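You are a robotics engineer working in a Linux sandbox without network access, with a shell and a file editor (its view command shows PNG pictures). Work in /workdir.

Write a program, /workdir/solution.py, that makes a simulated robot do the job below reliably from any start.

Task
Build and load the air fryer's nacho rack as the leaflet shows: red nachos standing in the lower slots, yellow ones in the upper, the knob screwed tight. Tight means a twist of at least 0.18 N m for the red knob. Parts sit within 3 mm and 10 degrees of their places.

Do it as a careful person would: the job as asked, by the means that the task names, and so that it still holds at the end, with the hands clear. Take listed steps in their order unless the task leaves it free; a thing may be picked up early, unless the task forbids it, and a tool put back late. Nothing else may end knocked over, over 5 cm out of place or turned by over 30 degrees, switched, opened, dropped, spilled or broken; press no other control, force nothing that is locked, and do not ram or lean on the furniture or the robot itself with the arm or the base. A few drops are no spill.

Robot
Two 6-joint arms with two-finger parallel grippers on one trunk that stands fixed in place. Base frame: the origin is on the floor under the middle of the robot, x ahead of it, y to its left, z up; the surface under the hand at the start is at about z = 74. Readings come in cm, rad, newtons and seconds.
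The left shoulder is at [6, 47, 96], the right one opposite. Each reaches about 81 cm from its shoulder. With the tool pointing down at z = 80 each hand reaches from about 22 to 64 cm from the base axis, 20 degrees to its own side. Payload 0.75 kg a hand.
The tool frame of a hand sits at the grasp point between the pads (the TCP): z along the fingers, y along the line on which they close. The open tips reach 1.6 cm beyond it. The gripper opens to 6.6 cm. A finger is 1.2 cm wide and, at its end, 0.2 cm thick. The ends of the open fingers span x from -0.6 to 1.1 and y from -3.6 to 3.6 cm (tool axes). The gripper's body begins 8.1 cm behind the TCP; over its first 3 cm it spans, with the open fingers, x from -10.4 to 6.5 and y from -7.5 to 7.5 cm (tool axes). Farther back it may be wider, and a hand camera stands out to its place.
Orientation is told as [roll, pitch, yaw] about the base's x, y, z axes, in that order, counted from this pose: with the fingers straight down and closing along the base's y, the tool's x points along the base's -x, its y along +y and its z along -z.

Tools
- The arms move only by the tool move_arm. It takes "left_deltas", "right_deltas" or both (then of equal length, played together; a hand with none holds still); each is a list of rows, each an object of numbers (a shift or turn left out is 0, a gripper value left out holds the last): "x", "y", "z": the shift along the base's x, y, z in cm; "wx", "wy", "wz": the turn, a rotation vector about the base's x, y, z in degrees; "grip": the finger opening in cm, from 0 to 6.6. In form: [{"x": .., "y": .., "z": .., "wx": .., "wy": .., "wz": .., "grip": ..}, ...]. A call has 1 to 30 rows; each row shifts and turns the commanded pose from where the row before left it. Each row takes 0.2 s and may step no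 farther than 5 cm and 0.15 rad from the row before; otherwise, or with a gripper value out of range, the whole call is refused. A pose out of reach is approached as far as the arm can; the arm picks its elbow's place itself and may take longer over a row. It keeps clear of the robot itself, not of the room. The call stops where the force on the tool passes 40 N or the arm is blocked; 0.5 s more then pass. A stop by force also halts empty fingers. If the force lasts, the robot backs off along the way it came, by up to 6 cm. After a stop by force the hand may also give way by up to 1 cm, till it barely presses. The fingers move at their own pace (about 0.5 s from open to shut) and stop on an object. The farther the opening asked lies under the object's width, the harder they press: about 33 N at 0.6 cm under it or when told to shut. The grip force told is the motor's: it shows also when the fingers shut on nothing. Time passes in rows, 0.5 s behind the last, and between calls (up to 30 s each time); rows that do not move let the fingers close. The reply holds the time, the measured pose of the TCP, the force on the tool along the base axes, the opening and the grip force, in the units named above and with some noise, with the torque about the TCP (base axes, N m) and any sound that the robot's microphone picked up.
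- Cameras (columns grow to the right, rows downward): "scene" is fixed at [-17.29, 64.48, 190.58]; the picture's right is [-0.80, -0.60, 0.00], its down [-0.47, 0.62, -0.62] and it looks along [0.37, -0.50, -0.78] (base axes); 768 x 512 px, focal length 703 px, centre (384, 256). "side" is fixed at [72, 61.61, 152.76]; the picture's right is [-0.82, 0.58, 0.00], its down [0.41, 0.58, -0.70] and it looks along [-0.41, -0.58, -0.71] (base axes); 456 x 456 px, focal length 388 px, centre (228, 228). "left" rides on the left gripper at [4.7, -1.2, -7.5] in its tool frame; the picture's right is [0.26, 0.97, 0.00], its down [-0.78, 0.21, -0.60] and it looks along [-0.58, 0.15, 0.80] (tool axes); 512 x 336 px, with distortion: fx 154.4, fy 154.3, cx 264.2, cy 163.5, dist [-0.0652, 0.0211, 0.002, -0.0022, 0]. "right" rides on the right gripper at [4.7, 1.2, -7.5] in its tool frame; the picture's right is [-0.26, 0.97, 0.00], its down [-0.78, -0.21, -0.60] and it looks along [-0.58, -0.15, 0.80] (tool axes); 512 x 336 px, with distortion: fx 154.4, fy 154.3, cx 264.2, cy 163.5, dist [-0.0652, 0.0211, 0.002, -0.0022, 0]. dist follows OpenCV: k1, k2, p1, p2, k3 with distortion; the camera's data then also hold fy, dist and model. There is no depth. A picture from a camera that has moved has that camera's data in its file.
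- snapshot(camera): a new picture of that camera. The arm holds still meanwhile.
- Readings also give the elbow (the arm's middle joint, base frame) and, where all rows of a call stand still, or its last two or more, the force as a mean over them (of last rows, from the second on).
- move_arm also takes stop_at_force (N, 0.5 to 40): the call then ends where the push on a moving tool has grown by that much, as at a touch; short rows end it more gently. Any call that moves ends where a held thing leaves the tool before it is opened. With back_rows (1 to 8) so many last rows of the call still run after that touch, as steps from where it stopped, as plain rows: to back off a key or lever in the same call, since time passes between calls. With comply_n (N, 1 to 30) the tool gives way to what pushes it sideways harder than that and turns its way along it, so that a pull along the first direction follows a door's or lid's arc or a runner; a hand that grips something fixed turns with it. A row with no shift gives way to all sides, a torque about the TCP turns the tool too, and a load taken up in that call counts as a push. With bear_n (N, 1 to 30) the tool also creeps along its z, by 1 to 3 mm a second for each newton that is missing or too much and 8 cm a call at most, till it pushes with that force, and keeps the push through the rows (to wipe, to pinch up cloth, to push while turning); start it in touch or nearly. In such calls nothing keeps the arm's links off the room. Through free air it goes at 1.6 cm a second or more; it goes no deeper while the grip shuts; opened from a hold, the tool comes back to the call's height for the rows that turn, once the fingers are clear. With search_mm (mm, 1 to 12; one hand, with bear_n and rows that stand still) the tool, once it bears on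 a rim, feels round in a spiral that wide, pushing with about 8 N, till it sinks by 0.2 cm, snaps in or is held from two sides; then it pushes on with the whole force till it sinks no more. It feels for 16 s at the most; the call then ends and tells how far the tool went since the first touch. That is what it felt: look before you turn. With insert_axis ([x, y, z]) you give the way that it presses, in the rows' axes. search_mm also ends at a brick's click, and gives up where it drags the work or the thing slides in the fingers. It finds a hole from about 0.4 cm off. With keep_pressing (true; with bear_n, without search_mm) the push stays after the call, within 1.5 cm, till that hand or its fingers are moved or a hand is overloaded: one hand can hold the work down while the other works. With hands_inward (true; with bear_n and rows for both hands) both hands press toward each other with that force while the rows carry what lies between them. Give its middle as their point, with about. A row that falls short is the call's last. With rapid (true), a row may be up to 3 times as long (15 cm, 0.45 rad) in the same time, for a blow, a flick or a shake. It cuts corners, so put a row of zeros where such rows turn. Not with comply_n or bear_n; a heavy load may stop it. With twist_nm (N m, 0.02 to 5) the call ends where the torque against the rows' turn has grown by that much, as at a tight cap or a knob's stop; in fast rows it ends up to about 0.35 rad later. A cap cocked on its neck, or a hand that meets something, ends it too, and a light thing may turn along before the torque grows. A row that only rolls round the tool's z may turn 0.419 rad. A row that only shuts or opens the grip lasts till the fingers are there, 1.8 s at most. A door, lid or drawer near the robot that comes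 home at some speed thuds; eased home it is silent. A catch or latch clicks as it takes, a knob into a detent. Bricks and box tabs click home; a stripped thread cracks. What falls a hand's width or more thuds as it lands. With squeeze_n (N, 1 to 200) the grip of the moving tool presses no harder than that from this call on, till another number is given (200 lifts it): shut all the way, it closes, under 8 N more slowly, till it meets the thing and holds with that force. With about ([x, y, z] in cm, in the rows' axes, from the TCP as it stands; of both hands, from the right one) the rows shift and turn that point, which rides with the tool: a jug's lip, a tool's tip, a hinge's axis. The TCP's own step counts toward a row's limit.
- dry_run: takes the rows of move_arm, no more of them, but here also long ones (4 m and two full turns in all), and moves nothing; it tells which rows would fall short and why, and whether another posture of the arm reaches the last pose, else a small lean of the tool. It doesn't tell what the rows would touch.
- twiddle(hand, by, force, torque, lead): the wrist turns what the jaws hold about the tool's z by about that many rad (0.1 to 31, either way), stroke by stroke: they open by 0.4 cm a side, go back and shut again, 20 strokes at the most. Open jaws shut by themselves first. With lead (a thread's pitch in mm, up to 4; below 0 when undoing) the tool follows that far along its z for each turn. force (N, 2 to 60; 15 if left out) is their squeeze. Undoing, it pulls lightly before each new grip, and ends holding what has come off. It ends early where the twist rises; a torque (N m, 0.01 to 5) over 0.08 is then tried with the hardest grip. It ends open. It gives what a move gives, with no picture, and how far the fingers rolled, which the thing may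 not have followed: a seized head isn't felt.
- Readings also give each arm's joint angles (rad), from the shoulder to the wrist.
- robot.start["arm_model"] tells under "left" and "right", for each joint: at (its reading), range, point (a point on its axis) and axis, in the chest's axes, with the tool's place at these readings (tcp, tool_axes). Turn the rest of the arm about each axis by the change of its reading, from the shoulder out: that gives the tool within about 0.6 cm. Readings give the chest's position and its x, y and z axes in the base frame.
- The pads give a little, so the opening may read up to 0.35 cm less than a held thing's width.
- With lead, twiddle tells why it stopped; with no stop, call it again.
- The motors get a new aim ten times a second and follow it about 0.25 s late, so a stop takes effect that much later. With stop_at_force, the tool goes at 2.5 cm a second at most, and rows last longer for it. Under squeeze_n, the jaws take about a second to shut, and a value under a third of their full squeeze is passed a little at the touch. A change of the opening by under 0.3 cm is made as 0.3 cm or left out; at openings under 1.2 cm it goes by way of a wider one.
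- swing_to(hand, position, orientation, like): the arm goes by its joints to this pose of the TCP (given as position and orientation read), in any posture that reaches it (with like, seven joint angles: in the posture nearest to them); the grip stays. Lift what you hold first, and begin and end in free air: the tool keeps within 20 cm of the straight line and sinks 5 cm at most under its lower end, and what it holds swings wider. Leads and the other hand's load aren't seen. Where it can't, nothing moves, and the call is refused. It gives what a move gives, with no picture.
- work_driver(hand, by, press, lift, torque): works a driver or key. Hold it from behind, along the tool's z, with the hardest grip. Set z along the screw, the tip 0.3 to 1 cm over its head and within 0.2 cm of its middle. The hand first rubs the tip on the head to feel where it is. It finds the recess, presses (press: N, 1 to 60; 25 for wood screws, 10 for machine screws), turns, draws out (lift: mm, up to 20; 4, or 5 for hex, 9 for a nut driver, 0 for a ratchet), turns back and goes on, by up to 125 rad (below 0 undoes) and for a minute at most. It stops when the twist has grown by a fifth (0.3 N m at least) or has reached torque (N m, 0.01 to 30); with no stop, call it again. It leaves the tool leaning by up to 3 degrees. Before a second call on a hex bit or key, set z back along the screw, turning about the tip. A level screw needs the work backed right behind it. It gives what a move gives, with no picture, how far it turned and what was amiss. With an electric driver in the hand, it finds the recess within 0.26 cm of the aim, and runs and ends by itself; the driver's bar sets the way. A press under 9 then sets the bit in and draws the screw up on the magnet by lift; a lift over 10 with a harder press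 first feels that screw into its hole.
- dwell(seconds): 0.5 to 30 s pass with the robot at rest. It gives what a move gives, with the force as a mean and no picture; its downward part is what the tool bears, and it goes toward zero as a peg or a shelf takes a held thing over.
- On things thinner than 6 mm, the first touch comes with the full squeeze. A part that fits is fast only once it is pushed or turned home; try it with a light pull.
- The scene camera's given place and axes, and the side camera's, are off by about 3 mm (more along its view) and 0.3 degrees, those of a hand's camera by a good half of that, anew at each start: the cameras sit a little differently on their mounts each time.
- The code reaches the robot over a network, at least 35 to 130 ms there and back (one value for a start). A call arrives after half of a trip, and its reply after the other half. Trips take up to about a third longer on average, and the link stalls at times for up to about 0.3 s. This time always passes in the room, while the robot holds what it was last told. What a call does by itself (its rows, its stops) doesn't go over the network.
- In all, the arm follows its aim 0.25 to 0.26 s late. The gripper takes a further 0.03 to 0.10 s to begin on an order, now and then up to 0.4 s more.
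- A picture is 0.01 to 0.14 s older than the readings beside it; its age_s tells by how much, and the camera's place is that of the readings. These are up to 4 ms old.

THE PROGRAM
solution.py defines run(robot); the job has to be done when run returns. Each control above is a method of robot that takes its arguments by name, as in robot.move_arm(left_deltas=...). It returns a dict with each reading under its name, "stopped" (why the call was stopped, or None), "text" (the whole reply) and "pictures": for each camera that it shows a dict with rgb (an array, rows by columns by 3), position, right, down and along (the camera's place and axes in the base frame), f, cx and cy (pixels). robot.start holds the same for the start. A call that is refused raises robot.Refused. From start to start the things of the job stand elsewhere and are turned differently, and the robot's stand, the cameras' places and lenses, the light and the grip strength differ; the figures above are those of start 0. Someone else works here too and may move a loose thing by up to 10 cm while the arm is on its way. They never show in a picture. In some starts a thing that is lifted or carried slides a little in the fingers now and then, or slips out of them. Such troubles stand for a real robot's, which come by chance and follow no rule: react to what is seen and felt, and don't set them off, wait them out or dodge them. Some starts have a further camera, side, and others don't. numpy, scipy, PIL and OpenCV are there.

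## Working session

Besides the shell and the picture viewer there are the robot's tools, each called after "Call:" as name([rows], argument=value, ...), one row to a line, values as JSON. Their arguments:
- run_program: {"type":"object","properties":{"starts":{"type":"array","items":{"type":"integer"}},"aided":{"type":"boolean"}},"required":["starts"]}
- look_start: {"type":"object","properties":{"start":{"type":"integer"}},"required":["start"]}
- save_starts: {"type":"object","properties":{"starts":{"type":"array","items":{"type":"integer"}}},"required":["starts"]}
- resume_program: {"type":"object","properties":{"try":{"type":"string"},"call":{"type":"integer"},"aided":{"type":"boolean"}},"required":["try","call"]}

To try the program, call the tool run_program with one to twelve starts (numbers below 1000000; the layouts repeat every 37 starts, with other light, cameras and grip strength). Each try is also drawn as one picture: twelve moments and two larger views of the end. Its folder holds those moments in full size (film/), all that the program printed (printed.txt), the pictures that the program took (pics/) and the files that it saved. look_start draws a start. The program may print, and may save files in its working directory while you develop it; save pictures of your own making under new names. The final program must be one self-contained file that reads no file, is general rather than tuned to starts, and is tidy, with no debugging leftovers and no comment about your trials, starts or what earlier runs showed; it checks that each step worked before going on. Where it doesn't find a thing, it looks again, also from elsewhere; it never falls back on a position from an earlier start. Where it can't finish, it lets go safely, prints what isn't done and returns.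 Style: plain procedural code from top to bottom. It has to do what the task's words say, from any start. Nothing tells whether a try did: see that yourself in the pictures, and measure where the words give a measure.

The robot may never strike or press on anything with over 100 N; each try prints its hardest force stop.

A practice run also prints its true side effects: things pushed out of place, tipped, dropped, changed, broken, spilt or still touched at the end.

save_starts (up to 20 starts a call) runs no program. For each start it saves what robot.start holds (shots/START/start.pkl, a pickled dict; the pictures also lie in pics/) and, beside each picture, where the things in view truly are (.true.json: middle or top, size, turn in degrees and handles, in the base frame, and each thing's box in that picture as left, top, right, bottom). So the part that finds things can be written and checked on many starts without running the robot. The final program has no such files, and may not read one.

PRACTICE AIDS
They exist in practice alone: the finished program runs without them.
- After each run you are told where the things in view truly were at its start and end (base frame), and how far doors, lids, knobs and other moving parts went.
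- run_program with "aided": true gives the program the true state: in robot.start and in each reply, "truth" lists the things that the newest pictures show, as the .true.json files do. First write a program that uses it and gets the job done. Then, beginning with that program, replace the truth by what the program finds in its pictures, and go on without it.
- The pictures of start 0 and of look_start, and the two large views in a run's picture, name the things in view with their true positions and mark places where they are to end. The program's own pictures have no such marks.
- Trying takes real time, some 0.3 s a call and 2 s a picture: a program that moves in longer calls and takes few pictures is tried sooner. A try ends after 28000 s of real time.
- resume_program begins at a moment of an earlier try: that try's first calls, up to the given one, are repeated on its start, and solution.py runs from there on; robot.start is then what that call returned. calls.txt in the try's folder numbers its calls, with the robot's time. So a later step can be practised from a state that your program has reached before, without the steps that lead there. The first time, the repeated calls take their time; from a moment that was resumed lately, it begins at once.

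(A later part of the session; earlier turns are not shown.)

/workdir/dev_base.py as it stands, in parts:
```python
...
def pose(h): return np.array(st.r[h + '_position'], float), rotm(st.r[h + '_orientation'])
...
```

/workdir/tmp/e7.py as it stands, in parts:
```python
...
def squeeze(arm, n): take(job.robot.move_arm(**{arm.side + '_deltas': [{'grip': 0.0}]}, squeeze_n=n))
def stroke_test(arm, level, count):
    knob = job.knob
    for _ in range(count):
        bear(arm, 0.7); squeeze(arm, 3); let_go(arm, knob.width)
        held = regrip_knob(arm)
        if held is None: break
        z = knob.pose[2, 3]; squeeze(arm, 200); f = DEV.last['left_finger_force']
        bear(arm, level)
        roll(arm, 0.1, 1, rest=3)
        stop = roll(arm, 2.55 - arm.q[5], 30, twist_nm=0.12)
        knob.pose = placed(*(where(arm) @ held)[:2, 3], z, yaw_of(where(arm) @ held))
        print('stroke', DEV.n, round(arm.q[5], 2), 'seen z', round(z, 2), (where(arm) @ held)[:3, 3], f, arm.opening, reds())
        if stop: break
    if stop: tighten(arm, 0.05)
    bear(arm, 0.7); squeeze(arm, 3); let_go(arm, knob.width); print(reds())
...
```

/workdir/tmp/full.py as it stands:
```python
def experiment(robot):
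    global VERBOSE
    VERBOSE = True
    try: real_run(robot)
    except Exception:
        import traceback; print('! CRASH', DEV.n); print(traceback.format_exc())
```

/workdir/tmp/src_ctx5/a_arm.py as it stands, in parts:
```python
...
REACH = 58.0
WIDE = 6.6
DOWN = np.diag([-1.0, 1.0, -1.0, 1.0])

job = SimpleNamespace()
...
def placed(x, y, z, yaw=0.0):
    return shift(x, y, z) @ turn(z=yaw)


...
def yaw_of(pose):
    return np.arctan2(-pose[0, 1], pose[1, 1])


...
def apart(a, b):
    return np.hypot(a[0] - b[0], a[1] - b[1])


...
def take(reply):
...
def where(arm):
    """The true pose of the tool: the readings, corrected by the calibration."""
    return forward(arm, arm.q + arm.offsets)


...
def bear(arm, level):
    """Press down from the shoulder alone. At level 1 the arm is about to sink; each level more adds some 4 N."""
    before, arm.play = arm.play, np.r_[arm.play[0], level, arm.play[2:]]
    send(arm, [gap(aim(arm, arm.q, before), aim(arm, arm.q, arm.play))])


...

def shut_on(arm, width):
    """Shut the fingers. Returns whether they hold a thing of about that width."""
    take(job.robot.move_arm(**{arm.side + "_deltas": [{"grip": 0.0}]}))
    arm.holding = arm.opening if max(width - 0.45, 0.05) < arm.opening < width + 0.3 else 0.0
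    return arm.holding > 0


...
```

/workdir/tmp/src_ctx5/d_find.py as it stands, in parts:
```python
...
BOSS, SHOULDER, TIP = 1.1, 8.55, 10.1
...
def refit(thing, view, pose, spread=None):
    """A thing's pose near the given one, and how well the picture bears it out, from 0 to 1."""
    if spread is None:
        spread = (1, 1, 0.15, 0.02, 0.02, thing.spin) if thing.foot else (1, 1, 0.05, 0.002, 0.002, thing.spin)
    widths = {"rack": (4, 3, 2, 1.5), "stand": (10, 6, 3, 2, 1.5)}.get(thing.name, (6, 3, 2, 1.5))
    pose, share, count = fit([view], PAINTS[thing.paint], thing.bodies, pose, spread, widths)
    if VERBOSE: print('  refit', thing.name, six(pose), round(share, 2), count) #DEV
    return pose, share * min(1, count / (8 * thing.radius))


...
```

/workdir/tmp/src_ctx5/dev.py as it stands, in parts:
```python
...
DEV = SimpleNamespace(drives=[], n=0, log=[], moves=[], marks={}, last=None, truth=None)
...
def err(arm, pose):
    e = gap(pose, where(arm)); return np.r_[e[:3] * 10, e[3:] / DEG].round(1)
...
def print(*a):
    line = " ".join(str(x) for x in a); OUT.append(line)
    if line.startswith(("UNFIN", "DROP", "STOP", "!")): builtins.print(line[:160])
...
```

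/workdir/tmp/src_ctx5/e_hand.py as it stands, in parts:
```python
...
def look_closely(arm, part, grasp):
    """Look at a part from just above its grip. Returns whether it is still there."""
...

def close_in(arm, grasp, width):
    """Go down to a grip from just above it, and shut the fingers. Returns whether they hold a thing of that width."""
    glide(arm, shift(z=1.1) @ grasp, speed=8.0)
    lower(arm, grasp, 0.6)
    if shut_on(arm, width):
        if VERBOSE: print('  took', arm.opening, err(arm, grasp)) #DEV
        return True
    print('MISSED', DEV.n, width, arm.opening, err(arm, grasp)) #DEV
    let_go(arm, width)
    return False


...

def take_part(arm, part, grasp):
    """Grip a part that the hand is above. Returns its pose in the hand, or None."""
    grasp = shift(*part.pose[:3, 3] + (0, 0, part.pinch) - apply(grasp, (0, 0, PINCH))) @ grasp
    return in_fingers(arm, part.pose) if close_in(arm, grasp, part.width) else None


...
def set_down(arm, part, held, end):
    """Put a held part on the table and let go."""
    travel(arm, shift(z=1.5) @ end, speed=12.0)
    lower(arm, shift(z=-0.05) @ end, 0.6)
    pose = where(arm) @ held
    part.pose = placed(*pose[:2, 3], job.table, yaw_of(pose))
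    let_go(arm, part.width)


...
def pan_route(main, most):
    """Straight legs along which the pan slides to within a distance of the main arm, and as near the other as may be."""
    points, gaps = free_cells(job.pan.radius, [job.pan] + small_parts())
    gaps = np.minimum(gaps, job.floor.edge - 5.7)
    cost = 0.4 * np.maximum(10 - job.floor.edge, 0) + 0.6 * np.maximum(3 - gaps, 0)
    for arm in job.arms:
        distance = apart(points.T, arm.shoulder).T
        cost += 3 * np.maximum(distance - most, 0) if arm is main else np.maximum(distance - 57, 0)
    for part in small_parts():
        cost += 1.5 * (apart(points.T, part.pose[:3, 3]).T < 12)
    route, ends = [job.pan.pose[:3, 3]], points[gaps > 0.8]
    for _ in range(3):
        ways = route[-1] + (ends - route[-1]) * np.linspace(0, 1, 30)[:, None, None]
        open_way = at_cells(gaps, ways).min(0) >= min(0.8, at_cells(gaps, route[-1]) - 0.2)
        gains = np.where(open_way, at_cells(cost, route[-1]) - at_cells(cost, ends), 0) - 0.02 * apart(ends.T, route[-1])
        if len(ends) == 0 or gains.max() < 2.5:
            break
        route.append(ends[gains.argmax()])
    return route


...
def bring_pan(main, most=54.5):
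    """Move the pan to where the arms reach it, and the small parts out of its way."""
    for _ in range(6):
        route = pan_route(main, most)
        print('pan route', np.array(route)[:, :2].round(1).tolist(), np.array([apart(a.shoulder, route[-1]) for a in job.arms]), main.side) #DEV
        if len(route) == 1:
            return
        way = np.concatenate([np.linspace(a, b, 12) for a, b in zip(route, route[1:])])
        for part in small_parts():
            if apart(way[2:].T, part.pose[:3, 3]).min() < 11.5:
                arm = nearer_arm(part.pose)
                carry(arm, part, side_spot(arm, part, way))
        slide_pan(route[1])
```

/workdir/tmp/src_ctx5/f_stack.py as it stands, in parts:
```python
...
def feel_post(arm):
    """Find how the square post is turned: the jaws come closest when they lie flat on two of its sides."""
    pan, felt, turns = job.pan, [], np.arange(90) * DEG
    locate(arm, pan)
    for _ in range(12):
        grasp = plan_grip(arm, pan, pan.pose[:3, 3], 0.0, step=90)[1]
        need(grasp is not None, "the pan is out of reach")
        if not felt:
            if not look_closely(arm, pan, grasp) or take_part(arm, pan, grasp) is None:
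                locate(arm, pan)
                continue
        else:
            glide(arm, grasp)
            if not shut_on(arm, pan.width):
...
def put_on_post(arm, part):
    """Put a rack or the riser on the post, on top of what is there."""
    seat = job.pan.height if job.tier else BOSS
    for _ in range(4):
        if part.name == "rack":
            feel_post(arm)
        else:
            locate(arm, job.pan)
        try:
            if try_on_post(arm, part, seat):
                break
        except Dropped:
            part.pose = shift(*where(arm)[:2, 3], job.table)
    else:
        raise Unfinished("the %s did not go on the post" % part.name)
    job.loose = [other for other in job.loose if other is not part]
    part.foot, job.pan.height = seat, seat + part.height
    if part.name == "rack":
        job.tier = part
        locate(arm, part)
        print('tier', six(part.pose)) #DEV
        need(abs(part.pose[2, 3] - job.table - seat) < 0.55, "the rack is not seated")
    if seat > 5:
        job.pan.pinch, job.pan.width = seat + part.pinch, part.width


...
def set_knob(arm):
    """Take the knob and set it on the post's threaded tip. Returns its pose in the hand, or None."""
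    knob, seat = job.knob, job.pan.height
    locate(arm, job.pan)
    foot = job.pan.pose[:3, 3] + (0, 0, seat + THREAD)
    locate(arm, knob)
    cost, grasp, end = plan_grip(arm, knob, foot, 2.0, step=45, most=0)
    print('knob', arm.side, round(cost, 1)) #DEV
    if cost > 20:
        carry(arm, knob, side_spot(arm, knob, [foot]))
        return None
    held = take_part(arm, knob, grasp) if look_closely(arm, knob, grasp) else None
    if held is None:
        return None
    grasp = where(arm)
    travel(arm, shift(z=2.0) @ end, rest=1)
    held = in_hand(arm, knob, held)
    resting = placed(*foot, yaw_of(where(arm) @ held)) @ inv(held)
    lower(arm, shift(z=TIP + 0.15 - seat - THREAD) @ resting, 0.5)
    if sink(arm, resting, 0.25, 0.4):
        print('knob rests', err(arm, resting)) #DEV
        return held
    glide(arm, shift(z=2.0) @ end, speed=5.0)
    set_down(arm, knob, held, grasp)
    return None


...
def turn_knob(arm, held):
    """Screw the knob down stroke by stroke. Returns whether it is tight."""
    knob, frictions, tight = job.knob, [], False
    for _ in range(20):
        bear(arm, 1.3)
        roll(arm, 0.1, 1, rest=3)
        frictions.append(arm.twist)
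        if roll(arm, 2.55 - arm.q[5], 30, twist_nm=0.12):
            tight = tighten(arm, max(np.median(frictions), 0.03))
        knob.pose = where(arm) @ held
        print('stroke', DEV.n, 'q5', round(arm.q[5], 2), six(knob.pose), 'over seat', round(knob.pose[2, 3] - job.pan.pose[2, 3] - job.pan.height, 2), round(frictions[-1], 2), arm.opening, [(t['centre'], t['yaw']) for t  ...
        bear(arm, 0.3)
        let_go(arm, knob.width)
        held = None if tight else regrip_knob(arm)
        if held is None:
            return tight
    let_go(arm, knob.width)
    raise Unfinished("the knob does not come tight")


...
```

View /workdir/tmp/a.png

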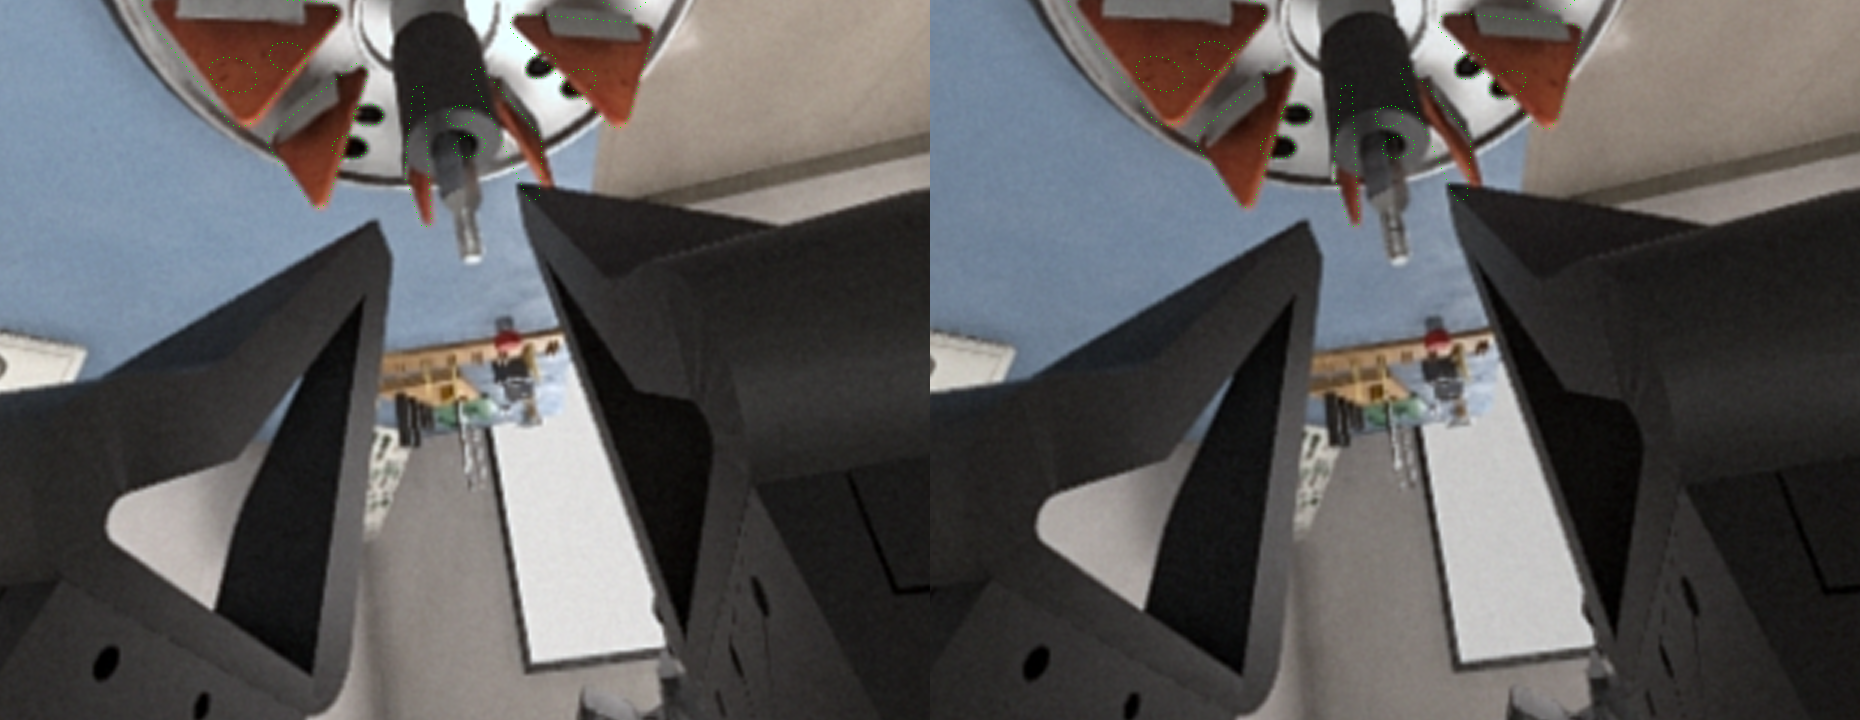

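```bash
cd /workdir && python3 - <<'E'
import re
def sub(f,a,b,n=1):
    s=open(f).read(); assert s.count(a)>=1,(f,a); open(f,'w').write(s.replace(a,b) if n==0 else s.replace(a,b,n))
sub('src/d_find.py','''    return pose, share * min(1, count / (8 * thing.radius))''','''    unhidden = 1 - 0.04 * sum(map(bool, thing.load)) if thing.name == "rack" else 1
    return pose, share / unhidden * min(1, count / (8 * thing.radius))''')
sub('src/a_arm.py','''def shut_on(arm, width):
    """Shut the fingers. Returns whether they hold a thing of about that width."""
    take(job.robot.move_arm(**{arm.side + "_deltas": [{"grip": 0.0}]}))
''','''def squeeze(arm, force):
    take(job.robot.move_arm(**{arm.side + "_deltas": [{"grip": 0.0}]}, squeeze_n=force))


def shut_on(arm, width, force=FIRM):
    """Shut the fingers. Returns whether they hold a thing of about that width."""
    squeeze(arm, force)
''')
sub('src/a_arm.py','WIDE = 6.6\n','WIDE = 6.6\nGENTLE, FIRM = 3, 200\n')
sub('src/e_hand.py','def close_in(arm, grasp, width):','def close_in(arm, grasp, width, force=FIRM):')
sub('src/e_hand.py','if shut_on(arm, width):','if shut_on(arm, width, force):')
sub('src/e_hand.py','def take_part(arm, part, grasp):','def take_part(arm, part, grasp, force=FIRM):')
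sub('src/e_hand.py','close_in(arm, grasp, part.width) else','close_in(arm, grasp, part.width, force) else')
sub('src/e_hand.py','cost = 0.4 * np.maximum(10 - job.floor.edge, 0)','cost = 0.3 * np.maximum(11 - job.floor.edge, 0) + 1.4 * np.maximum(8.5 - job.floor.edge, 0)')
sub('src/e_hand.py',''' + 0.6 * np.maximum(3 - gaps, 0)
    for arm in job.arms:
        distance = apart(points.T, arm.shoulder).T
        cost += 3 * np.maximum(distance - most, 0) if arm is main else np.maximum(distance - 57, 0)
''','''
    cost += 0.6 * np.maximum(3 - gaps, 0)
    for arm in job.arms:
        distance = apart(points.T, arm.shoulder).T
        cost += 3 * np.maximum(distance - (most if arm is main else 67), 0) + (arm is not main) * np.maximum(distance - 57, 0)
''')
sub('src/e_hand.py','''    for _ in range(6):
        route = pan_route''','''    for _ in range(12):
        route = pan_route''')
sub('src/f_stack.py','''    if seat > 5:
        job.pan.pinch, job.pan.width = seat + part.pinch, part.width
''','''    if part is job.riser:
        job.pan.pinch = SHOULDER - 0.25
    elif seat > BOSS:
        job.pan.pinch, job.pan.width = seat + part.pinch, part.width
''')
sub('src/f_stack.py','held = take_part(arm, knob, grasp) if look_closely(arm, knob, grasp) else None\n        if held is not None:','held = take_part(arm, knob, grasp, GENTLE) if look_closely(arm, knob, grasp) else None\n        if held is not None:')
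sub('src/f_stack.py','''        bear(arm, 1.3)
        roll''','''        squeeze(arm, FIRM)
        bear(arm, 1.0)
        roll''')
sub('src/f_stack.py','''        knob.pose = where(arm) @ held
        print('stroke',''','''        pose = where(arm) @ held
        knob.pose = placed(*pose[:2, 3], knob.pose[2, 3], yaw_of(pose))
        print('stroke',''')
sub('src/f_stack.py','''        bear(arm, 0.3)
        let_go''','''        bear(arm, 0.7)
        squeeze(arm, GENTLE)
        let_go''')
sub('src/f_stack.py','''        print('knob rests', err(arm, resting)) #DEV
''','''        print('knob rests', err(arm, resting)) #DEV
        knob.pose = resting @ held
''')
E
grep -n "most if" src/e_hand.py; ./mk.sh tmp/full.py
```

```text
157:        cost += 3 * np.maximum(distance - (most if arm is main else 67), 0) + (arm is not main) * np.maximum(distance - 57, 0)
```

Call:
run_program(starts=[0,2,3,4,5,7,8,9,10,11,12,16], aided=true)

```text
start 0: the program ran to its end; ended at 336 s after 252 calls; force stops 4, the hardest at 41 N; side effects: none; picture: runs/036_start0/film.png
truly, at the start (base frame, cm): black drip pan middle [47.0, -3.0, 79.1], turned -90.0 degrees; round slotted rack middle [45.4, 17.8, 75.0], turned -90.0 degrees; round slotted rack middle [46.2, -24.8, 75.0], turned 82.0 degrees; black riser middle [29.5, -22.1, 75.8], turned -97.0 degrees; red chilli nacho middle [28.4, 35.7, 77.5], turned -88.0 degrees; red chilli nacho middle [34.6, 35.9, 77.5], turned -88.0 degrees; red chilli nacho middle [37.7, 36.0, 77.5], turned -88.0 degrees; red chilli nacho middle [47.0, 36.4, 77.5], turned -88.0 degrees; red chilli nacho middle [40.3, -40.7, 77.5], turned -92.0 degrees; red chilli nacho middle [49.6, -40.9, 77.5], turned -92.0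 degrees; red chilli nacho middle [52.7, -41.0, 77.5], turned -92.0 degrees; red chilli nacho middle [58.9, -41.2, 77.5], turned -92.0 degrees; yellow corn nacho middle [31.5, 35.8, 77.5], turned -88.0 degrees; yellow corn nacho middle [40.8, 36.2, 77.5], turned -88.0 degrees; yellow corn nacho middle [43.9, 36.3, 77.5], turned -88.0 degrees; yellow corn nacho middle [50.1, 36.5, 77.5], turned -88.0 degrees
truly, at the end (base frame, cm): black drip pan middle [34.2, -1.6, 79.1], turned -122.0 degrees; round slotted rack middle [45.4, 17.8, 75.0], turned -90.0 degrees; round slotted rack middle [34.2, -1.6, 76.1], turned 150.0 degrees; black riser middle [34.2, -1.6, 79.0], turned -87.0 degrees; red chilli nacho middle [28.4, 35.8, 77.5], turned -89.0 degrees; red chilli nacho middle [34.6, 35.9, 77.5], turned -88.0 degrees; red chilli nacho middle [37.7, 36.0, 77.5], turned -88.0 degrees; red chilli nacho middle [46.9, 36.4, 77.5], turned -88.0 degrees; red chilli nacho middle [40.3, -40.7, 77.5], turned -92.0 degrees; red chilli nacho middle [49.6, -40.9, 77.5], turned -92.0 degrees; red chilli nacho middle [52.7, -41.0, 77.5], turned -92.0 degrees; red chilli nacho middle [58.9, -41.2, 77.5], turned -92.0 degrees; yellow corn nacho middle [31.5, 35.8, 77.5], turned -88.0 degrees; yellow corn nacho middle [40.7, 36.2, 77.5], turned -88.0 degrees; yellow corn nacho middle [43.8, 36.3, 77.5], turned -88.0 degrees; yellow corn nacho middle [50.0, 36.5, 77.5], turned -88.0 degrees
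STOPPED 226 stopped in row 1 (left hand): the force on the tool passed its limit at 41 N (the readings are from after the stop); the commanded pose is now the m
STOPPED 235 stopped in row 1 (left hand): the force on the tool passed its limit at 41 N (the readings are from after the stop); the commanded pose is now the m
STOPPED 245 stopped in row 1 (left hand): the force on the tool passed its limit at 40 N (the readings are from after the stop); the commanded pose is now the m
UNFINISHED a nacho went into no slot 246
STOPPED 249 stopped in row 1 (left hand): the force on the tool passed its limit at 40 N (the readings are from after the stop); the commanded pose is now the m

start 2: the program ran to its end; ended at 1345 s after 915 calls; force stops 0; side effects: none; picture: runs/036_start2/film.png
truly, at the start (base frame, cm): black drip pan middle [47.0, -8.0, 79.1], turned -90.0 degrees; round slotted rack middle [40.6, 16.1, 75.0], turned -87.0 degrees; round slotted rack middle [39.8, -27.9, 75.0], turned -75.0 degrees; black riser middle [32.1, -9.8, 75.8], turned 14.0 degrees; red chilli nacho middle [40.9, 31.9, 77.5], turned -90.0 degrees; red chilli nacho middle [47.1, 31.9, 77.5], turned -90.0 degrees; red chilli nacho middle [50.2, 31.9, 77.5], turned -90.0 degrees; red chilli nacho middle [59.5, 31.8, 77.5], turned -90.0 degrees; red chilli nacho middle [33.7, -46.8, 77.5], turned -84.0 degrees; red chilli nacho middle [42.9, -45.8, 77.5], turned -84.0 degrees; red chilli nacho middle [46.0, -45.5, 77.5], turned -84.0 degrees; red chilli nacho middle [52.2, -44.8, 77.5], turned -84.0 degrees; yellow corn nacho middle [44.0, 31.9, 77.5], turned -90.0 degrees; yellow corn nacho middle [53.3, 31.9, 77.5], turned -90.0 degrees; yellow corn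 nacho middle [56.4, 31.8, 77.5], turned -90.0 degrees; yellow corn nacho middle [62.6, 31.8, 77.5], turned -90.0 degrees
truly, at the end (base frame, cm): black drip pan middle [36.1, -4.1, 79.1], turned -114.0 degrees; round slotted rack middle [36.1, -4.1, 81.8], turned -114.0 degrees; round slotted rack middle [36.2, -4.1, 76.1], turned -110.0 degrees; black riser middle [36.2, -4.1, 79.0], turned 3.0 degrees; red chilli nacho middle [34.0, 0.5, 77.7], turned -65.0 degrees; red chilli nacho middle [37.7, 1.0, 77.7], turned -110.0 degrees; red chilli nacho middle [31.4, -2.3, 77.7], turned -20.0 degrees; red chilli nacho middle [40.7, -1.6, 77.7], turned -155.0 degrees; red chilli nacho middle [31.3, -6.4, 77.7], turned 25.0 degrees; red chilli nacho middle [34.4, -9.1, 77.7], turned 70.0 degrees; red chilli nacho middle [41.1, -5.9, 77.7], turned -20.0 degrees; red chilli nacho middle [38.5, -9.0, 77.7], turned 115.0 degrees; yellow corn nacho middle [34.3, 1.0, 83.4], turned -70.0 degrees; yellow corn nacho middle [31.2, -1.9, 83.4], turned -24.0 degrees; yellow corn nacho middle [38.3, 0.9, 83.4], turned -114.0 degrees; yellow corn nacho middle [38.0, -8.9, 83.4], turned -70.0 degrees
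STOPPED 630 stopped in row 20 (right hand): the torque grew by the amount asked; the commanded pose is now the measured one 0.9990118500197084

start 3: the program ran to its end; ended at 136 s after 78 calls; force stops 0; side effects: none; picture: runs/036_start3/film.png
truly, at the start (base frame, cm): black drip pan middle [44.0, 0.7, 79.1], turned -90.0 degrees; round slotted rack middle [59.2, 21.0, 75.0], turned 100.0 degrees; round slotted rack middle [50.8, -19.1, 75.0], turned 85.0 degrees; black riser middle [30.7, -4.2, 75.8], turned -123.0 degrees; red chilli nacho middle [43.9, 36.4, 77.5], turned -91.0 degrees; red chilli nacho middle [50.1, 36.3, 77.5], turned -91.0 degrees; red chilli nacho middle [53.2, 36.2, 77.5], turned -91.0 degrees; red chilli nacho middle [62.5, 36.1, 77.5], turned -91.0 degrees; red chilli nacho middle [42.6, -34.0, 77.5], turned -92.0 degrees; red chilli nacho middle [51.9, -34.3, 77.5], turned -92.0 degrees; red chilli nacho middle [55.0, -34.4, 77.5], turned -92.0 degrees; red chilli nacho middle [61.1, -34.6, 77.5], turned -92.0 degrees; yellow corn nacho middle [47.0, 36.3, 77.5], turned -91.0 degrees; yellow corn nacho middle [56.3, 36.2, 77.5], turned -91.0 degrees; yellow corn nacho middle [59.4, 36.2, 77.5], turned -91.0 degrees; yellow corn nacho middle [65.6, 36.1, 77.5], turned -91.0 degrees
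truly, at the end (base frame, cm): black drip pan middle [44.0, 0.7, 79.1], turned -90.0 degrees; round slotted rack middle [59.2, 21.0, 75.0], turned 100.0 degrees; round slotted rack middle [50.8, -19.1, 75.0], turned 85.0 degrees; black riser middle [30.7, -4.2, 75.8], turned -123.0 degrees; red chilli nacho middle [43.9, 36.4, 77.5], turned -91.0 degrees; red chilli nacho middle [50.1, 36.3, 77.5], turned -91.0 degrees; red chilli nacho middle [62.5, 36.1, 77.5], turned -91.0 degrees; red chilli nacho middle [42.6, -34.0, 77.5], turned -92.0 degrees; red chilli nacho middle [51.9, -34.3, 77.5], turned -92.0 degrees; red chilli nacho middle [55.0, -34.4, 77.5], turned -92.0 degrees; red chilli nacho middle [61.1, -34.6, 77.5], turned -92.0 degrees; yellow corn nacho middle [47.0, 36.3, 77.5], turned -91.0 degrees; yellow corn nacho middle [56.3, 36.2, 77.5], turned -91.0 degrees; yellow corn nacho middle [59.4, 36.2, 77.5], turned -91.0 degrees; yellow corn nacho middle [65.6, 36.1, 77.5], turned -91.0 degrees; yellow corn nacho middle [39.5, -33.9, 77.5], turned -92.0 degrees
UNFINISHED not found: riser 77

start 4: the program ran to its end; ended at 1397 s after 955 calls; force stops 0; side effects: none; picture: runs/036_start4/film.png
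truly, at the start (base frame, cm): black drip pan middle [42.0, 12.0, 79.1], turned -90.0 degrees; round slotted rack middle [35.7, 31.7, 75.0], turned -84.0 degrees; round slotted rack middle [32.6, -7.8, 75.0], turned -92.0 degrees; black riser middle [55.8, 3.3, 75.8], turned -78.0 degrees; red chilli nacho middle [30.0, 47.6, 77.5], turned -80.0 degrees; red chilli nacho middle [36.1, 48.6, 77.5], turned -80.0 degrees; red chilli nacho middle [39.1, 49.1, 77.5], turned -80.0 degrees; red chilli nacho middle [48.3, 50.7, 77.5], turned -80.0 degrees; red chilli nacho middle [40.7, -25.6, 77.5], turned -83.0 degrees; red chilli nacho middle [49.9, -24.5, 77.5], turned -83.0 degrees; red chilli nacho middle [53.0, -24.1, 77.5], turned -83.0 degrees; red chilli nacho middle [59.1, -23.3, 77.5], turned -83.0 degrees; yellow corn nacho middle [33.0, 48.1, 77.5], turned -80.0 degrees; yellow corn nacho middle [42.2, 49.7, 77.5], turned -80.0 degrees; yellow corn nacho middle [45.3, 50.2, 77.5], turned -80.0 degrees; yellow corn nacho middle [51.4, 51.3, 77.5], turned -80.0 degrees
truly, at the end (base frame, cm): black drip pan middle [27.2, 4.1, 79.1], turned -82.0 degrees; round slotted rack middle [27.3, 4.1, 81.8], turned -172.0 degrees; round slotted rack middle [27.2, 4.1, 76.1], turned -79.0 degrees; black riser middle [27.2, 4.1, 79.0], turned -121.0 degrees; red chilli nacho middle [28.2, -1.1, 77.7], turned -79.0 degrees; red chilli nacho middle [26.3, 9.2, 77.7], turned -79.0 degrees; red chilli nacho middle [24.3, -0.2, 77.7], turned -125.0 degrees; red chilli nacho middle [30.2, 8.5, 77.7], turned -124.0 degrees; red chilli nacho middle [22.1, 3.2, 77.7], turned -169.0 degrees; red chilli nacho middle [31.5, 0.9, 77.7], turned 146.0 degrees; red chilli nacho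 middle [23.0, 7.1, 77.7], turned 146.0 degrees; yellow corn nacho middle [28.0, -1.0, 83.4], turned -82.0 degrees; yellow corn nacho middle [26.6, 9.4, 83.4], turned -82.0 degrees; yellow corn nacho middle [31.4, 0.9, 83.4], turned -37.0 degrees; yellow corn nacho middle [23.1, 7.4, 83.4], turned -37.0 degrees; yellow corn nacho middle [24.1, -0.1, 83.4], turned -127.0 degrees
STOPPED 155 stopped in row 9 (left hand): the held thing left the tool; the commanded pose is now the measured one 1.1432693871380213
DROPPED 155 1.05 [29.28  2.17 82.75]
STOPPED 723 stopped in row 19 (right hand): the torque grew by the amount asked; the commanded pose is now the measured one 0.7390358026803742

start 5: the program ran to its end; ended at 430 s after 335 calls; force stops 0; side effects: none; picture: runs/036_start5/film.png
truly, at the start (base frame, cm): black drip pan middle [47.0, 2.0, 79.1], turned -90.0 degrees; round slotted rack middle [38.0, 24.4, 75.0], turned -84.0 degrees; round slotted rack middle [36.1, -17.1, 75.0], turned -82.0 degrees; black riser middle [55.6, 17.7, 75.8], turned -95.0 degrees; red chilli nacho middle [35.0, 43.4, 77.5], turned -98.0 degrees; red chilli nacho middle [41.1, 42.5, 77.5], turned -98.0 degrees; red chilli nacho middle [44.2, 42.1, 77.5], turned -98.0 degrees; red chilli nacho middle [53.4, 40.7, 77.5], turned -98.0 degrees; red chilli nacho middle [38.4, -33.2, 77.5], turned -95.0 degrees; red chilli nacho middle [47.7, -34.1, 77.5], turned -95.0 degrees; red chilli nacho middle [50.8, -34.4, 77.5], turned -95.0 degrees; red chilli nacho middle [56.9, -35.0, 77.5], turned -95.0 degrees; yellow corn nacho middle [38.0, 43.0, 77.5], turned -98.0 degrees; yellow corn nacho middle [47.2, 41.6, 77.5], turned -98.0 degrees; yellow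 corn nacho middle [50.3, 41.2, 77.5], turned -98.0 degrees; yellow corn nacho middle [56.4, 40.3, 77.5], turned -98.0 degrees
truly, at the end (base frame, cm): black drip pan middle [34.8, 1.6, 79.1], turned -42.0 degrees; round slotted rack middle [34.8, 1.6, 76.1], turned -125.0 degrees; round slotted rack middle [36.1, -17.1, 75.0], turned -82.0 degrees; black riser middle [34.8, 1.6, 79.0], turned -126.0 degrees; red chilli nacho middle [35.0, 43.4, 77.5], turned -98.0 degrees; red chilli nacho middle [41.1, 42.5, 77.5], turned -98.0 degrees; red chilli nacho middle [44.2, 42.1, 77.5], turned -98.0 degrees; red chilli nacho middle [53.4, 40.7, 77.5], turned -98.0 degrees; red chilli nacho middle [31.9, -2.6, 77.7], turned -125.0 degrees; red chilli nacho middle [35.7, -3.7, 77.7], turned -80.0 degrees; red chilli nacho middle [50.2, -34.4, 77.5], turned -95.0 degrees; red chilli nacho middle [55.6, -35.1, 77.5], turned -95.0 degrees; yellow corn nacho middle [38.0, 43.0, 77.5], turned -98.0 degrees; yellow corn nacho middle [47.2, 41.6, 77.5], turned -98.0 degrees; yellow corn nacho middle [50.3, 41.2, 77.5], turned -98.0 degrees; yellow corn nacho middle [56.4, 40.3, 77.5], turned -98.0 degrees
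STOPPED 79 stopped in row 7 (left hand): the held thing left the tool; the commanded pose is now the measured one 1.1516713116463602
DROPPED 79 1.08 [40.    2.61 82.75]
STOPPED 93 stopped in row 12 (left hand): the held thing left the tool; the commanded pose is now the measured one 1.2739468773284135
DROPPED 93 1.08 [34.07  2.76 82.81]
STOPPED 165 stopped in row 9 (left hand): the held thing left the tool; the commanded pose is now the measured one 0.6186096618586534
DROPPED 165 2.62 [53.06 17.33 91.07]
UNFINISHED a nacho went into no slot 331

start 7: the program ran to its end; ended at 1197 s after 846 calls; force stops 0; side effects: none; picture: runs/036_start7/film.png
truly, at the start (base frame, cm): black drip pan middle [52.0, 2.0, 79.1], turned -90.0 degrees; round slotted rack middle [42.1, 22.0, 75.0], turned -76.0 degrees; round slotted rack middle [44.4, -17.3, 75.0], turned -82.0 degrees; black riser middle [67.4, -13.4, 75.8], turned -149.0 degrees; red chilli nacho middle [34.7, 38.8, 77.5], turned -89.0 degrees; red chilli nacho middle [40.9, 38.9, 77.5], turned -89.0 degrees; red chilli nacho middle [44.0, 39.0, 77.5], turned -89.0 degrees; red chilli nacho middle [53.3, 39.2, 77.5], turned -89.0 degrees; red chilli nacho middle [35.3, -34.0, 77.5], turned -89.0 degrees; red chilli nacho middle [44.6, -33.7, 77.5], turned -89.0 degrees; red chilli nacho middle [47.7, -33.7, 77.5], turned -89.0 degrees; red chilli nacho middle [53.9, -33.5, 77.5], turned -89.0 degrees; yellow corn nacho middle [37.8, 38.8, 77.5], turned -89.0 degrees; yellow corn nacho middle [47.1, 39.0, 77.5], turned -89.0 degrees; yellow corn nacho middle [50.2, 39.1, 77.5], turned -89.0 degrees; yellow corn nacho middle [56.4, 39.2, 77.5], turned -89.0 degrees
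truly, at the end (base frame, cm): black drip pan middle [36.3, -2.0, 79.1], turned 43.0 degrees; round slotted rack middle [36.3, -2.0, 81.8], turned -137.0 degrees; round slotted rack middle [36.3, -2.0, 76.1], turned 45.0 degrees; black riser middle [36.2, -2.0, 79.0], turned -101.0 degrees; red chilli nacho middle [32.5, 1.7, 77.7], turned -45.0 degrees; red chilli nacho middle [36.2, 3.1, 77.7], turned -89.0 degrees; red chilli nacho middle [31.0, -2.1, 77.7], turned 0.0 degrees; red chilli nacho middle [40.0, 1.7, 77.7], turned -134.0 degrees; red chilli nacho middle [32.5, -5.9, 77.7], turned -135.0 degrees; red chilli nacho middle [36.2, -7.3, 77.7], turned -89.0 degrees; red chilli nacho middle [41.4, -2.0, 77.7], turned -179.0 degrees; red chilli nacho middle [40.0, -5.7, 77.7], turned -43.0 degrees; yellow corn nacho middle [32.7, 2.0, 83.4], turned -47.0 degrees; yellow corn nacho middle [36.5, 3.4, 83.4], turned -92.0 degrees; yellow corn nacho middle [30.8, -1.8, 83.4], turned -1.0 degrees; yellow corn nacho middle [40.2, 1.6, 83.4], turned -137.0 degrees
STOPPED 645 stopped in row 4 (right hand): the torque grew by the amount asked; the commanded pose is now the measured one 0.8734168001170952

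start 8: the program ran to its end; ended at 1288 s after 935 calls; force stops 0; side effects: none; picture: runs/036_start8/film.png
truly, at the start (base frame, cm): black drip pan middle [47.0, -3.0, 79.1], turned -90.0 degrees; round slotted rack middle [36.8, 18.4, 75.0], turned -93.0 degrees; round slotted rack middle [45.2, -23.4, 75.0], turned -7.0 degrees; black riser middle [59.1, 17.9, 75.8], turned 157.0 degrees; red chilli nacho middle [33.4, 34.3, 77.5], turned -87.0 degrees; red chilli nacho middle [39.6, 34.6, 77.5], turned -87.0 degrees; red chilli nacho middle [42.7, 34.7, 77.5], turned -87.0 degrees; red chilli nacho middle [51.9, 35.2, 77.5], turned -87.0 degrees; red chilli nacho middle [40.8, -40.9, 77.5], turned -92.0 degrees; red chilli nacho middle [50.1, -41.2, 77.5], turned -92.0 degrees; red chilli nacho middle [53.2, -41.4, 77.5], turned -92.0 degrees; red chilli nacho middle [59.4, -41.6, 77.5], turned -92.0 degrees; yellow corn nacho middle [36.5, 34.4, 77.5], turned -87.0 degrees; yellow corn nacho middle [45.7, 34.9, 77.5], turned -87.0 degrees; yellow corn nacho middle [48.8, 35.1, 77.5], turned -87.0 degrees; yellow corn nacho middle [55.0, 35.4, 77.5], turned -87.0 degrees
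truly, at the end (base frame, cm): black drip pan middle [35.7, -2.5, 79.1], turned -96.0 degrees; round slotted rack middle [35.7, -2.5, 81.8], turned -92.0 degrees; round slotted rack middle [35.7, -2.4, 76.1], turned -3.0 degrees; black riser middle [35.7, -2.4, 79.0], turned 122.0 degrees; red chilli nacho middle [32.1, 1.5, 77.7], turned -47.0 degrees; red chilli nacho middle [36.0, 2.7, 77.7], turned -93.0 degrees; red chilli nacho middle [30.3, -2.2, 77.7], turned -3.0 degrees; red chilli nacho middle [39.5, 1.1, 77.7], turned -138.0 degrees; red chilli nacho middle [31.8, -6.0, 77.7], turned -136.0 degrees; red chilli nacho middle [35.5, -7.7, 77.7], turned -92.0 degrees; red chilli nacho middle [41.0, -2.7, 77.7], turned 177.0 degrees; red chilli nacho middle [39.4, -6.1, 77.7], turned -48.0 degrees; yellow corn nacho middle [32.0, 1.5, 83.4], turned -47.0 degrees; yellow corn nacho middle [35.9, 2.7, 83.4], turned -92.0 degrees; yellow corn nacho middle [30.4, -2.3, 83.4], turned -2.0 degrees; yellow corn nacho middle [39.2, -6.3, 83.4], turned -47.0 degrees
STOPPED 643 stopped in row 15 (right hand): the torque grew by the amount asked; the commanded pose is now the measured one 0.9242556677630644

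start 9: the program ran to its end; ended at 1386 s after 1000 calls; force stops 0; side effects: nr chip12 broken; picture: runs/036_start9/film.png
truly, at the start (base frame, cm): black drip pan middle [52.0, 2.0, 79.1], turned -90.0 degrees; round slotted rack middle [41.9, 22.8, 75.0], turned -83.0 degrees; round slotted rack middle [45.7, -19.4, 75.0], turned -72.0 degrees; black riser middle [60.4, 16.8, 75.8], turned -33.0 degrees; red chilli nacho middle [42.9, 39.9, 77.5], turned -85.0 degrees; red chilli nacho middle [49.1, 40.4, 77.5], turned -85.0 degrees; red chilli nacho middle [52.2, 40.7, 77.5], turned -85.0 degrees; red chilli nacho middle [61.4, 41.4, 77.5], turned -85.0 degrees; red chilli nacho middle [38.3, -36.4, 77.5], turned -92.0 degrees; red chilli nacho middle [47.6, -36.6, 77.5], turned -92.0 degrees; red chilli nacho middle [50.7, -36.7, 77.5], turned -92.0 degrees; red chilli nacho middle [56.9, -36.9, 77.5], turned -92.0 degrees; yellow corn nacho middle [46.0, 40.2, 77.5], turned -85.0 degrees; yellow corn nacho middle [55.3, 40.9, 77.5], turned -85.0 degrees; yellow corn nacho middle [58.4, 41.2, 77.5], turned -85.0 degrees; yellow corn nacho middle [64.5, 41.7, 77.5], turned -85.0 degrees
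truly, at the end (base frame, cm): black drip pan middle [37.2, 2.7, 79.1], turned -53.0 degrees; round slotted rack middle [37.2, 2.7, 76.1], turned -147.0 degrees; round slotted rack middle [37.3, 2.7, 81.8], turned -54.0 degrees; black riser middle [37.3, 2.7, 79.0], turned -76.0 degrees; red chilli nacho middle [34.4, 7.0, 77.7], turned -56.0 degrees; red chilli nacho middle [38.4, 7.8, 77.7], turned -101.0 degrees; red chilli nacho middle [41.8, 5.7, 77.7], turned -146.0 degrees; red chilli nacho middle [42.5, 1.6, 77.7], turned -12.0 degrees; red chilli nacho middle [32.7, -0.2, 77.7], turned -147.0 degrees; red chilli nacho middle [36.2, -2.3, 77.7], turned -101.0 degrees; red chilli nacho middle [32.0, 3.8, 77.7], turned 168.0 degrees; red chilli nacho middle [40.1, -1.8, 77.7], turned -57.0 degrees; yellow corn nacho middle [34.2, 7.0, 83.4], turned -54.0 degrees; yellow corn nacho middle [38.2, 8.0, 83.4], turned -99.0 degrees; yellow corn nacho middle [41.6, 5.8, 83.4], turned 36.0 degrees; yellow corn nacho middle [42.6, 1.8, 83.4], turned -9.0 degrees
STOPPED 674 stopped in row 19 (left hand): the torque grew by the amount asked; the commanded pose is now the measured one 0.864411744051467
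! MISSING ['yellow', 'yellow', 'yellow', 'yellow', None, 'yellow', 'yellow', 'yellow']

start 10: the program ran to its end; ended at 1745 s after 1249 calls; force stops 0; side effects: nr chip8 broken; picture: runs/036_start10/film.png
truly, at the start (base frame, cm): black drip pan middle [52.0, 2.0, 79.1], turned -90.0 degrees; round slotted rack middle [41.9, 22.6, 75.0], turned -75.0 degrees; round slotted rack middle [41.6, -18.1, 75.0], turned -5.0 degrees; black riser middle [32.6, 5.9, 75.8], turned 74.0 degrees; red chilli nacho middle [43.9, 42.6, 77.5], turned -100.0 degrees; red chilli nacho middle [50.0, 41.5, 77.5], turned -100.0 degrees; red chilli nacho middle [53.1, 41.0, 77.5], turned -100.0 degrees; red chilli nacho middle [62.2, 39.4, 77.5], turned -100.0 degrees; red chilli nacho middle [38.7, -33.0, 77.5], turned -97.0 degrees; red chilli nacho middle [47.9, -34.2, 77.5], turned -97.0 degrees; red chilli nacho middle [51.0, -34.6, 77.5], turned -97.0 degrees; red chilli nacho middle [57.1, -35.4, 77.5], turned -97.0 degrees; yellow corn nacho middle [46.9, 42.0, 77.5], turned -100.0 degrees; yellow corn nacho middle [56.1, 40.4, 77.5], turned -100.0 degrees; yellow corn nacho middle [59.2, 39.9, 77.5], turned -100.0 degrees; yellow corn nacho middle [65.3, 38.8, 77.5], turned -100.0 degrees
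truly, at the end (base frame, cm): black drip pan middle [37.1, -1.1, 79.1], turned -34.0 degrees; round slotted rack middle [37.1, -1.1, 81.8], turned -125.0 degrees; round slotted rack middle [37.1, -1.1, 76.1], turned 62.0 degrees; black riser middle [37.1, -1.1, 79.0], turned 77.0 degrees; red chilli nacho middle [35.4, 3.7, 77.7], turned 107.0 degrees; red chilli nacho middle [32.6, 1.7, 77.7], turned 152.0 degrees; red chilli nacho middle [39.6, 3.6, 77.7], turned 61.0 degrees; red chilli nacho middle [32.1, -2.3, 77.7], turned -163.0 degrees; red chilli nacho middle [34.6, -5.8, 77.7], turned -119.0 degrees; red chilli nacho middle [38.6, -6.1, 77.7], turned -73.0 degrees; red chilli nacho middle [41.7, -3.5, 77.7], turned 152.0 degrees; red chilli nacho middle [42.0, 0.4, 77.7], turned -163.0 degrees; yellow corn nacho middle [32.4, 1.9, 83.1], turned 145.0 degrees; yellow corn nacho middle [36.1, 4.0, 83.4], turned 100.0 degrees; yellow corn nacho middle [31.7, -2.1, 83.4], turned -170.0 degrees; yellow corn nacho middle [40.1, 3.3, 83.4], turned 55.0 degrees
STOPPED 108 stopped in row 10 (left hand): the held thing left the tool; the commanded pose is now the measured one 1.2140432529837495
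DROPPED 108 1.07 [40.51  1.76 82.67]
! MISSING ['red', None, 'red', 'red', 'red', 'red', 'red', 'red']
STOPPED 801 stopped in row 30 (right hand): the torque grew by the amount asked; the commanded pose is now the measured one 0.7565129429206376
! NOT IN PLACE yellow

start 11: the program ran to its end; ended at 1236 s after 857 calls; force stops 0; side effects: none; picture: runs/036_start11/film.png
truly, at the start (base frame, cm): black drip pan middle [47.0, -3.0, 79.1], turned -90.0 degrees; round slotted rack middle [37.5, 16.5, 75.0], turned -78.0 degrees; round slotted rack middle [39.9, -23.0, 75.0], turned -90.0 degrees; black riser middle [54.4, 11.8, 75.8], turned 12.0 degrees; red chilli nacho middle [35.2, 36.3, 77.5], turned -100.0 degrees; red chilli nacho middle [41.3, 35.2, 77.5], turned -100.0 degrees; red chilli nacho middle [44.3, 34.6, 77.5], turned -100.0 degrees; red chilli nacho middle [53.5, 33.0, 77.5], turned -100.0 degrees; red chilli nacho middle [35.9, -42.0, 77.5], turned -83.0 degrees; red chilli nacho middle [45.2, -40.8, 77.5], turned -83.0 degrees; red chilli nacho middle [48.2, -40.5, 77.5], turned -83.0 degrees; red chilli nacho middle [54.4, -39.7, 77.5], turned -83.0 degrees; yellow corn nacho middle [38.2, 35.7, 77.5], turned -100.0 degrees; yellow corn nacho middle [47.4, 34.1, 77.5], turned -100.0 degrees; yellow corn nacho middle [50.4, 33.5, 77.5], turned -100.0 degrees; yellow corn nacho middle [56.5, 32.4, 77.5], turned -100.0 degrees
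truly, at the end (base frame, cm): black drip pan middle [34.4, -3.0, 79.1], turned -139.0 degrees; round slotted rack middle [34.4, -3.0, 81.8], turned -138.0 degrees; round slotted rack middle [34.4, -3.0, 76.1], turned -46.0 degrees; red chilli nacho middle [34.5, 2.3, 77.7], turned -91.0 degrees; red chilli nacho middle [30.7, 0.8, 77.7], turned -45.0 degrees; red chilli nacho middle [29.2, -2.9, 77.7], turned -1.0 degrees; red chilli nacho middle [30.8, -6.5, 77.7], turned -136.0 degrees; red chilli nacho middle [39.5, -2.8, 77.7], turned 179.0 degrees; red chilli nacho middle [34.4, -8.1, 77.7], turned -91.0 degrees; red chilli nacho middle [38.1, -6.7, 77.7], turned 134.0 degrees; yellow corn nacho middle [30.8, 0.9, 83.4], turned -48.0 degrees; yellow corn nacho middle [34.6, 2.4, 83.4], turned -93.0 degrees; yellow corn nacho middle [28.9, -2.7, 83.4], turned -3.0 degrees; yellow corn nacho middle [38.3, 0.6, 83.4], turned -138.0 degrees; yellow corn nacho middle [30.4, -6.7, 83.4], turned -138.0 degrees; yellow corn nacho middle [34.2, -8.4, 83.4], turned -93.0 degrees
STOPPED 60 stopped in row 9 (right hand): the held thing left the tool; the commanded pose is now the measured one 1.1889073885193993
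DROPPED 60 1.07 [38.5  -2.98 82.92]
STOPPED 664 stopped in row 16 (right hand): the torque grew by the amount asked; the commanded pose is now the measured one 0.9965656605429911

start 12: the program ran to its end; ended at 1496 s after 1084 calls; force stops 0; side effects: none; picture: runs/036_start12/film.png
truly, at the start (base frame, cm): black drip pan middle [52.0, -8.0, 79.1], turned -90.0 degrees; round slotted rack middle [44.2, 11.8, 75.0], turned -79.0 degrees; round slotted rack middle [41.9, -28.0, 75.0], turned -87.0 degrees; black riser middle [35.3, -9.2, 75.8], turned -7.0 degrees; red chilli nacho middle [33.8, 33.3, 77.5], turned -105.0 degrees; red chilli nacho middle [39.8, 31.7, 77.5], turned -105.0 degrees; red chilli nacho middle [42.8, 30.9, 77.5], turned -105.0 degrees; red chilli nacho middle [51.8, 28.4, 77.5], turned -105.0 degrees; red chilli nacho middle [42.2, -46.4, 77.5], turned -82.0 degrees; red chilli nacho middle [51.4, -45.1, 77.5], turned -82.0 degrees; red chilli nacho middle [54.4, -44.6, 77.5], turned -82.0 degrees; red chilli nacho middle [60.6, -43.7, 77.5], turned -82.0 degrees; yellow corn nacho middle [36.8, 32.5, 77.5], turned -105.0 degrees; yellow corn nacho middle [45.8, 30.0, 77.5], turned -105.0 degrees; yellow corn nacho middle [48.8, 29.2, 77.5], turned -105.0 degrees; yellow corn nacho middle [54.7, 27.6, 77.5], turned -105.0 degrees
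truly, at the end (base frame, cm): black drip pan middle [37.0, -3.6, 79.1], turned -134.0 degrees; round slotted rack middle [37.0, -3.6, 81.8], turned -135.0 degrees; round slotted rack middle [37.0, -3.6, 76.1], turned -48.0 degrees; black riser middle [37.0, -3.6, 79.0], turned -15.0 degrees; red chilli nacho middle [33.6, 0.2, 77.7], turned -48.0 degrees; red chilli nacho middle [37.3, 1.8, 77.7], turned -93.0 degrees; red chilli nacho middle [31.7, -3.4, 77.7], turned -3.0 degrees; red chilli nacho middle [40.3, -7.8, 77.7], turned -48.0 degrees; red chilli nacho middle [40.9, -0.2, 77.7], turned 42.0 degrees; red chilli nacho middle [33.1, -7.2, 77.7], turned 42.0 degrees; red chilli nacho middle [36.7, -8.9, 77.7], turned 87.0 degrees; red chilli nacho middle [42.3, -3.9, 77.7], turned -3.0 degrees; yellow corn nacho middle [33.3, 0.0, 83.4], turned -45.0 degrees; yellow corn nacho middle [37.0, 1.7, 83.4], turned -90.0 degrees; yellow corn nacho middle [31.7, -3.7, 83.4], turned 0.0 degrees; yellow corn nacho middle [40.8, -7.3, 83.4], turned -44.0 degrees
STOPPED 101 stopped in row 6 (right hand): the held thing left the tool; the commanded pose is now the measured one 1.0023185540735482
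DROPPED 101 1.1 [47.17 -7.73 83.25]
STOPPED 116 stopped in row 10 (right hand): the held thing left the tool; the commanded pose is now the measured one 1.2036052993601367
DROPPED 116 1.1 [40.05 -6.19 83.11]
STOPPED 134 stopped in row 8 (right hand): the held thing left the tool; the commanded pose is now the measured one 1.142761217521625
DROPPED 134 1.1 [43.47 -7.06 83.05]
STOPPED 777 stopped in row 13 (right hand): the torque grew by the amount asked; the commanded pose is now the measured one 0.9772034064893408

start 16: the program ran to its end; ended at 2922 s after 1475 calls; force stops 0; side effects: none; picture: runs/036_start16/film.png
truly, at the start (base frame, cm): black drip pan middle [62.0, 7.0, 79.1], turned -90.0 degrees; round slotted rack middle [53.3, 28.4, 75.0], turned -91.0 degrees; round slotted rack middle [53.2, -13.0, 75.0], turned -85.0 degrees; black riser middle [49.5, 2.2, 75.8], turned 97.0 degrees; red chilli nacho middle [53.8, 47.3, 77.5], turned -102.0 degrees; red chilli nacho middle [59.9, 46.0, 77.5], turned -102.0 degrees; red chilli nacho middle [62.9, 45.3, 77.5], turned -102.0 degrees; red chilli nacho middle [72.0, 43.3, 77.5], turned -102.0 degrees; red chilli nacho middle [49.8, -31.1, 77.5], turned -83.0 degrees; red chilli nacho middle [59.1, -30.0, 77.5], turned -83.0 degrees; red chilli nacho middle [62.2, -29.6, 77.5], turned -83.0 degrees; red chilli nacho middle [68.3, -28.9, 77.5], turned -83.0 degrees; yellow corn nacho middle [56.8, 46.7, 77.5], turned -102.0 degrees; yellow corn nacho middle [65.9, 44.6, 77.5], turned -102.0 degrees; yellow corn nacho middle [68.9, 44.0, 77.5], turned -102.0 degrees; yellow corn nacho middle [75.0, 42.6, 77.5], turned -102.0 degrees
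truly, at the end (base frame, cm): black drip pan middle [44.3, 6.5, 79.1], turned -144.0 degrees; round slotted rack middle [44.3, 6.5, 76.1], turned -143.0 degrees; round slotted rack middle [44.3, 6.5, 81.8], turned -53.0 degrees; black riser middle [44.3, 6.5, 79.0], turned 74.0 degrees; red chilli nacho middle [53.4, 47.6, 77.5], turned -103.0 degrees; red chilli nacho middle [59.4, 46.4, 77.5], turned -103.0 degrees; red chilli nacho middle [62.4, 45.7, 77.5], turned -102.0 degrees; red chilli nacho middle [71.4, 43.4, 77.5], turned -103.0 degrees; red chilli nacho middle [40.2, 3.4, 77.7], turned -144.0 degrees; red chilli nacho middle [43.6, 1.2, 77.7], turned -99.0 degrees; red chilli nacho middle [62.5, -29.2, 77.5], turned -82.0 degrees; red chilli nacho middle [68.6, -28.5, 77.5], turned -82.0 degrees; yellow corn nacho middle [45.5, 11.8, 83.3], turned 82.0 degrees; yellow corn nacho middle [48.5, 9.7, 83.4], turned -143.0 degrees; yellow corn nacho middle [47.3, 2.3, 83.4], turned 127.0 degrees; yellow corn nacho middle [49.5, 5.8, 83.4], turned 171.0 degrees
STOPPED 113 stopped in row 11 (left hand): the held thing left the tool; the commanded pose is now the measured one 1.3828548105713885
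DROPPED 113 0.96 [48.66  8.01 83.15]
! NOT IN PLACE red
STOPPED 1217 stopped in row 15 (left hand): the torque grew by the amount asked; the commanded pose is now the measured one 0.7534625156574418
! MISSING ['yellow', 'yellow', 'yellow', 'yellow', 'yellow', None, 'yellow', 'yellow']
```

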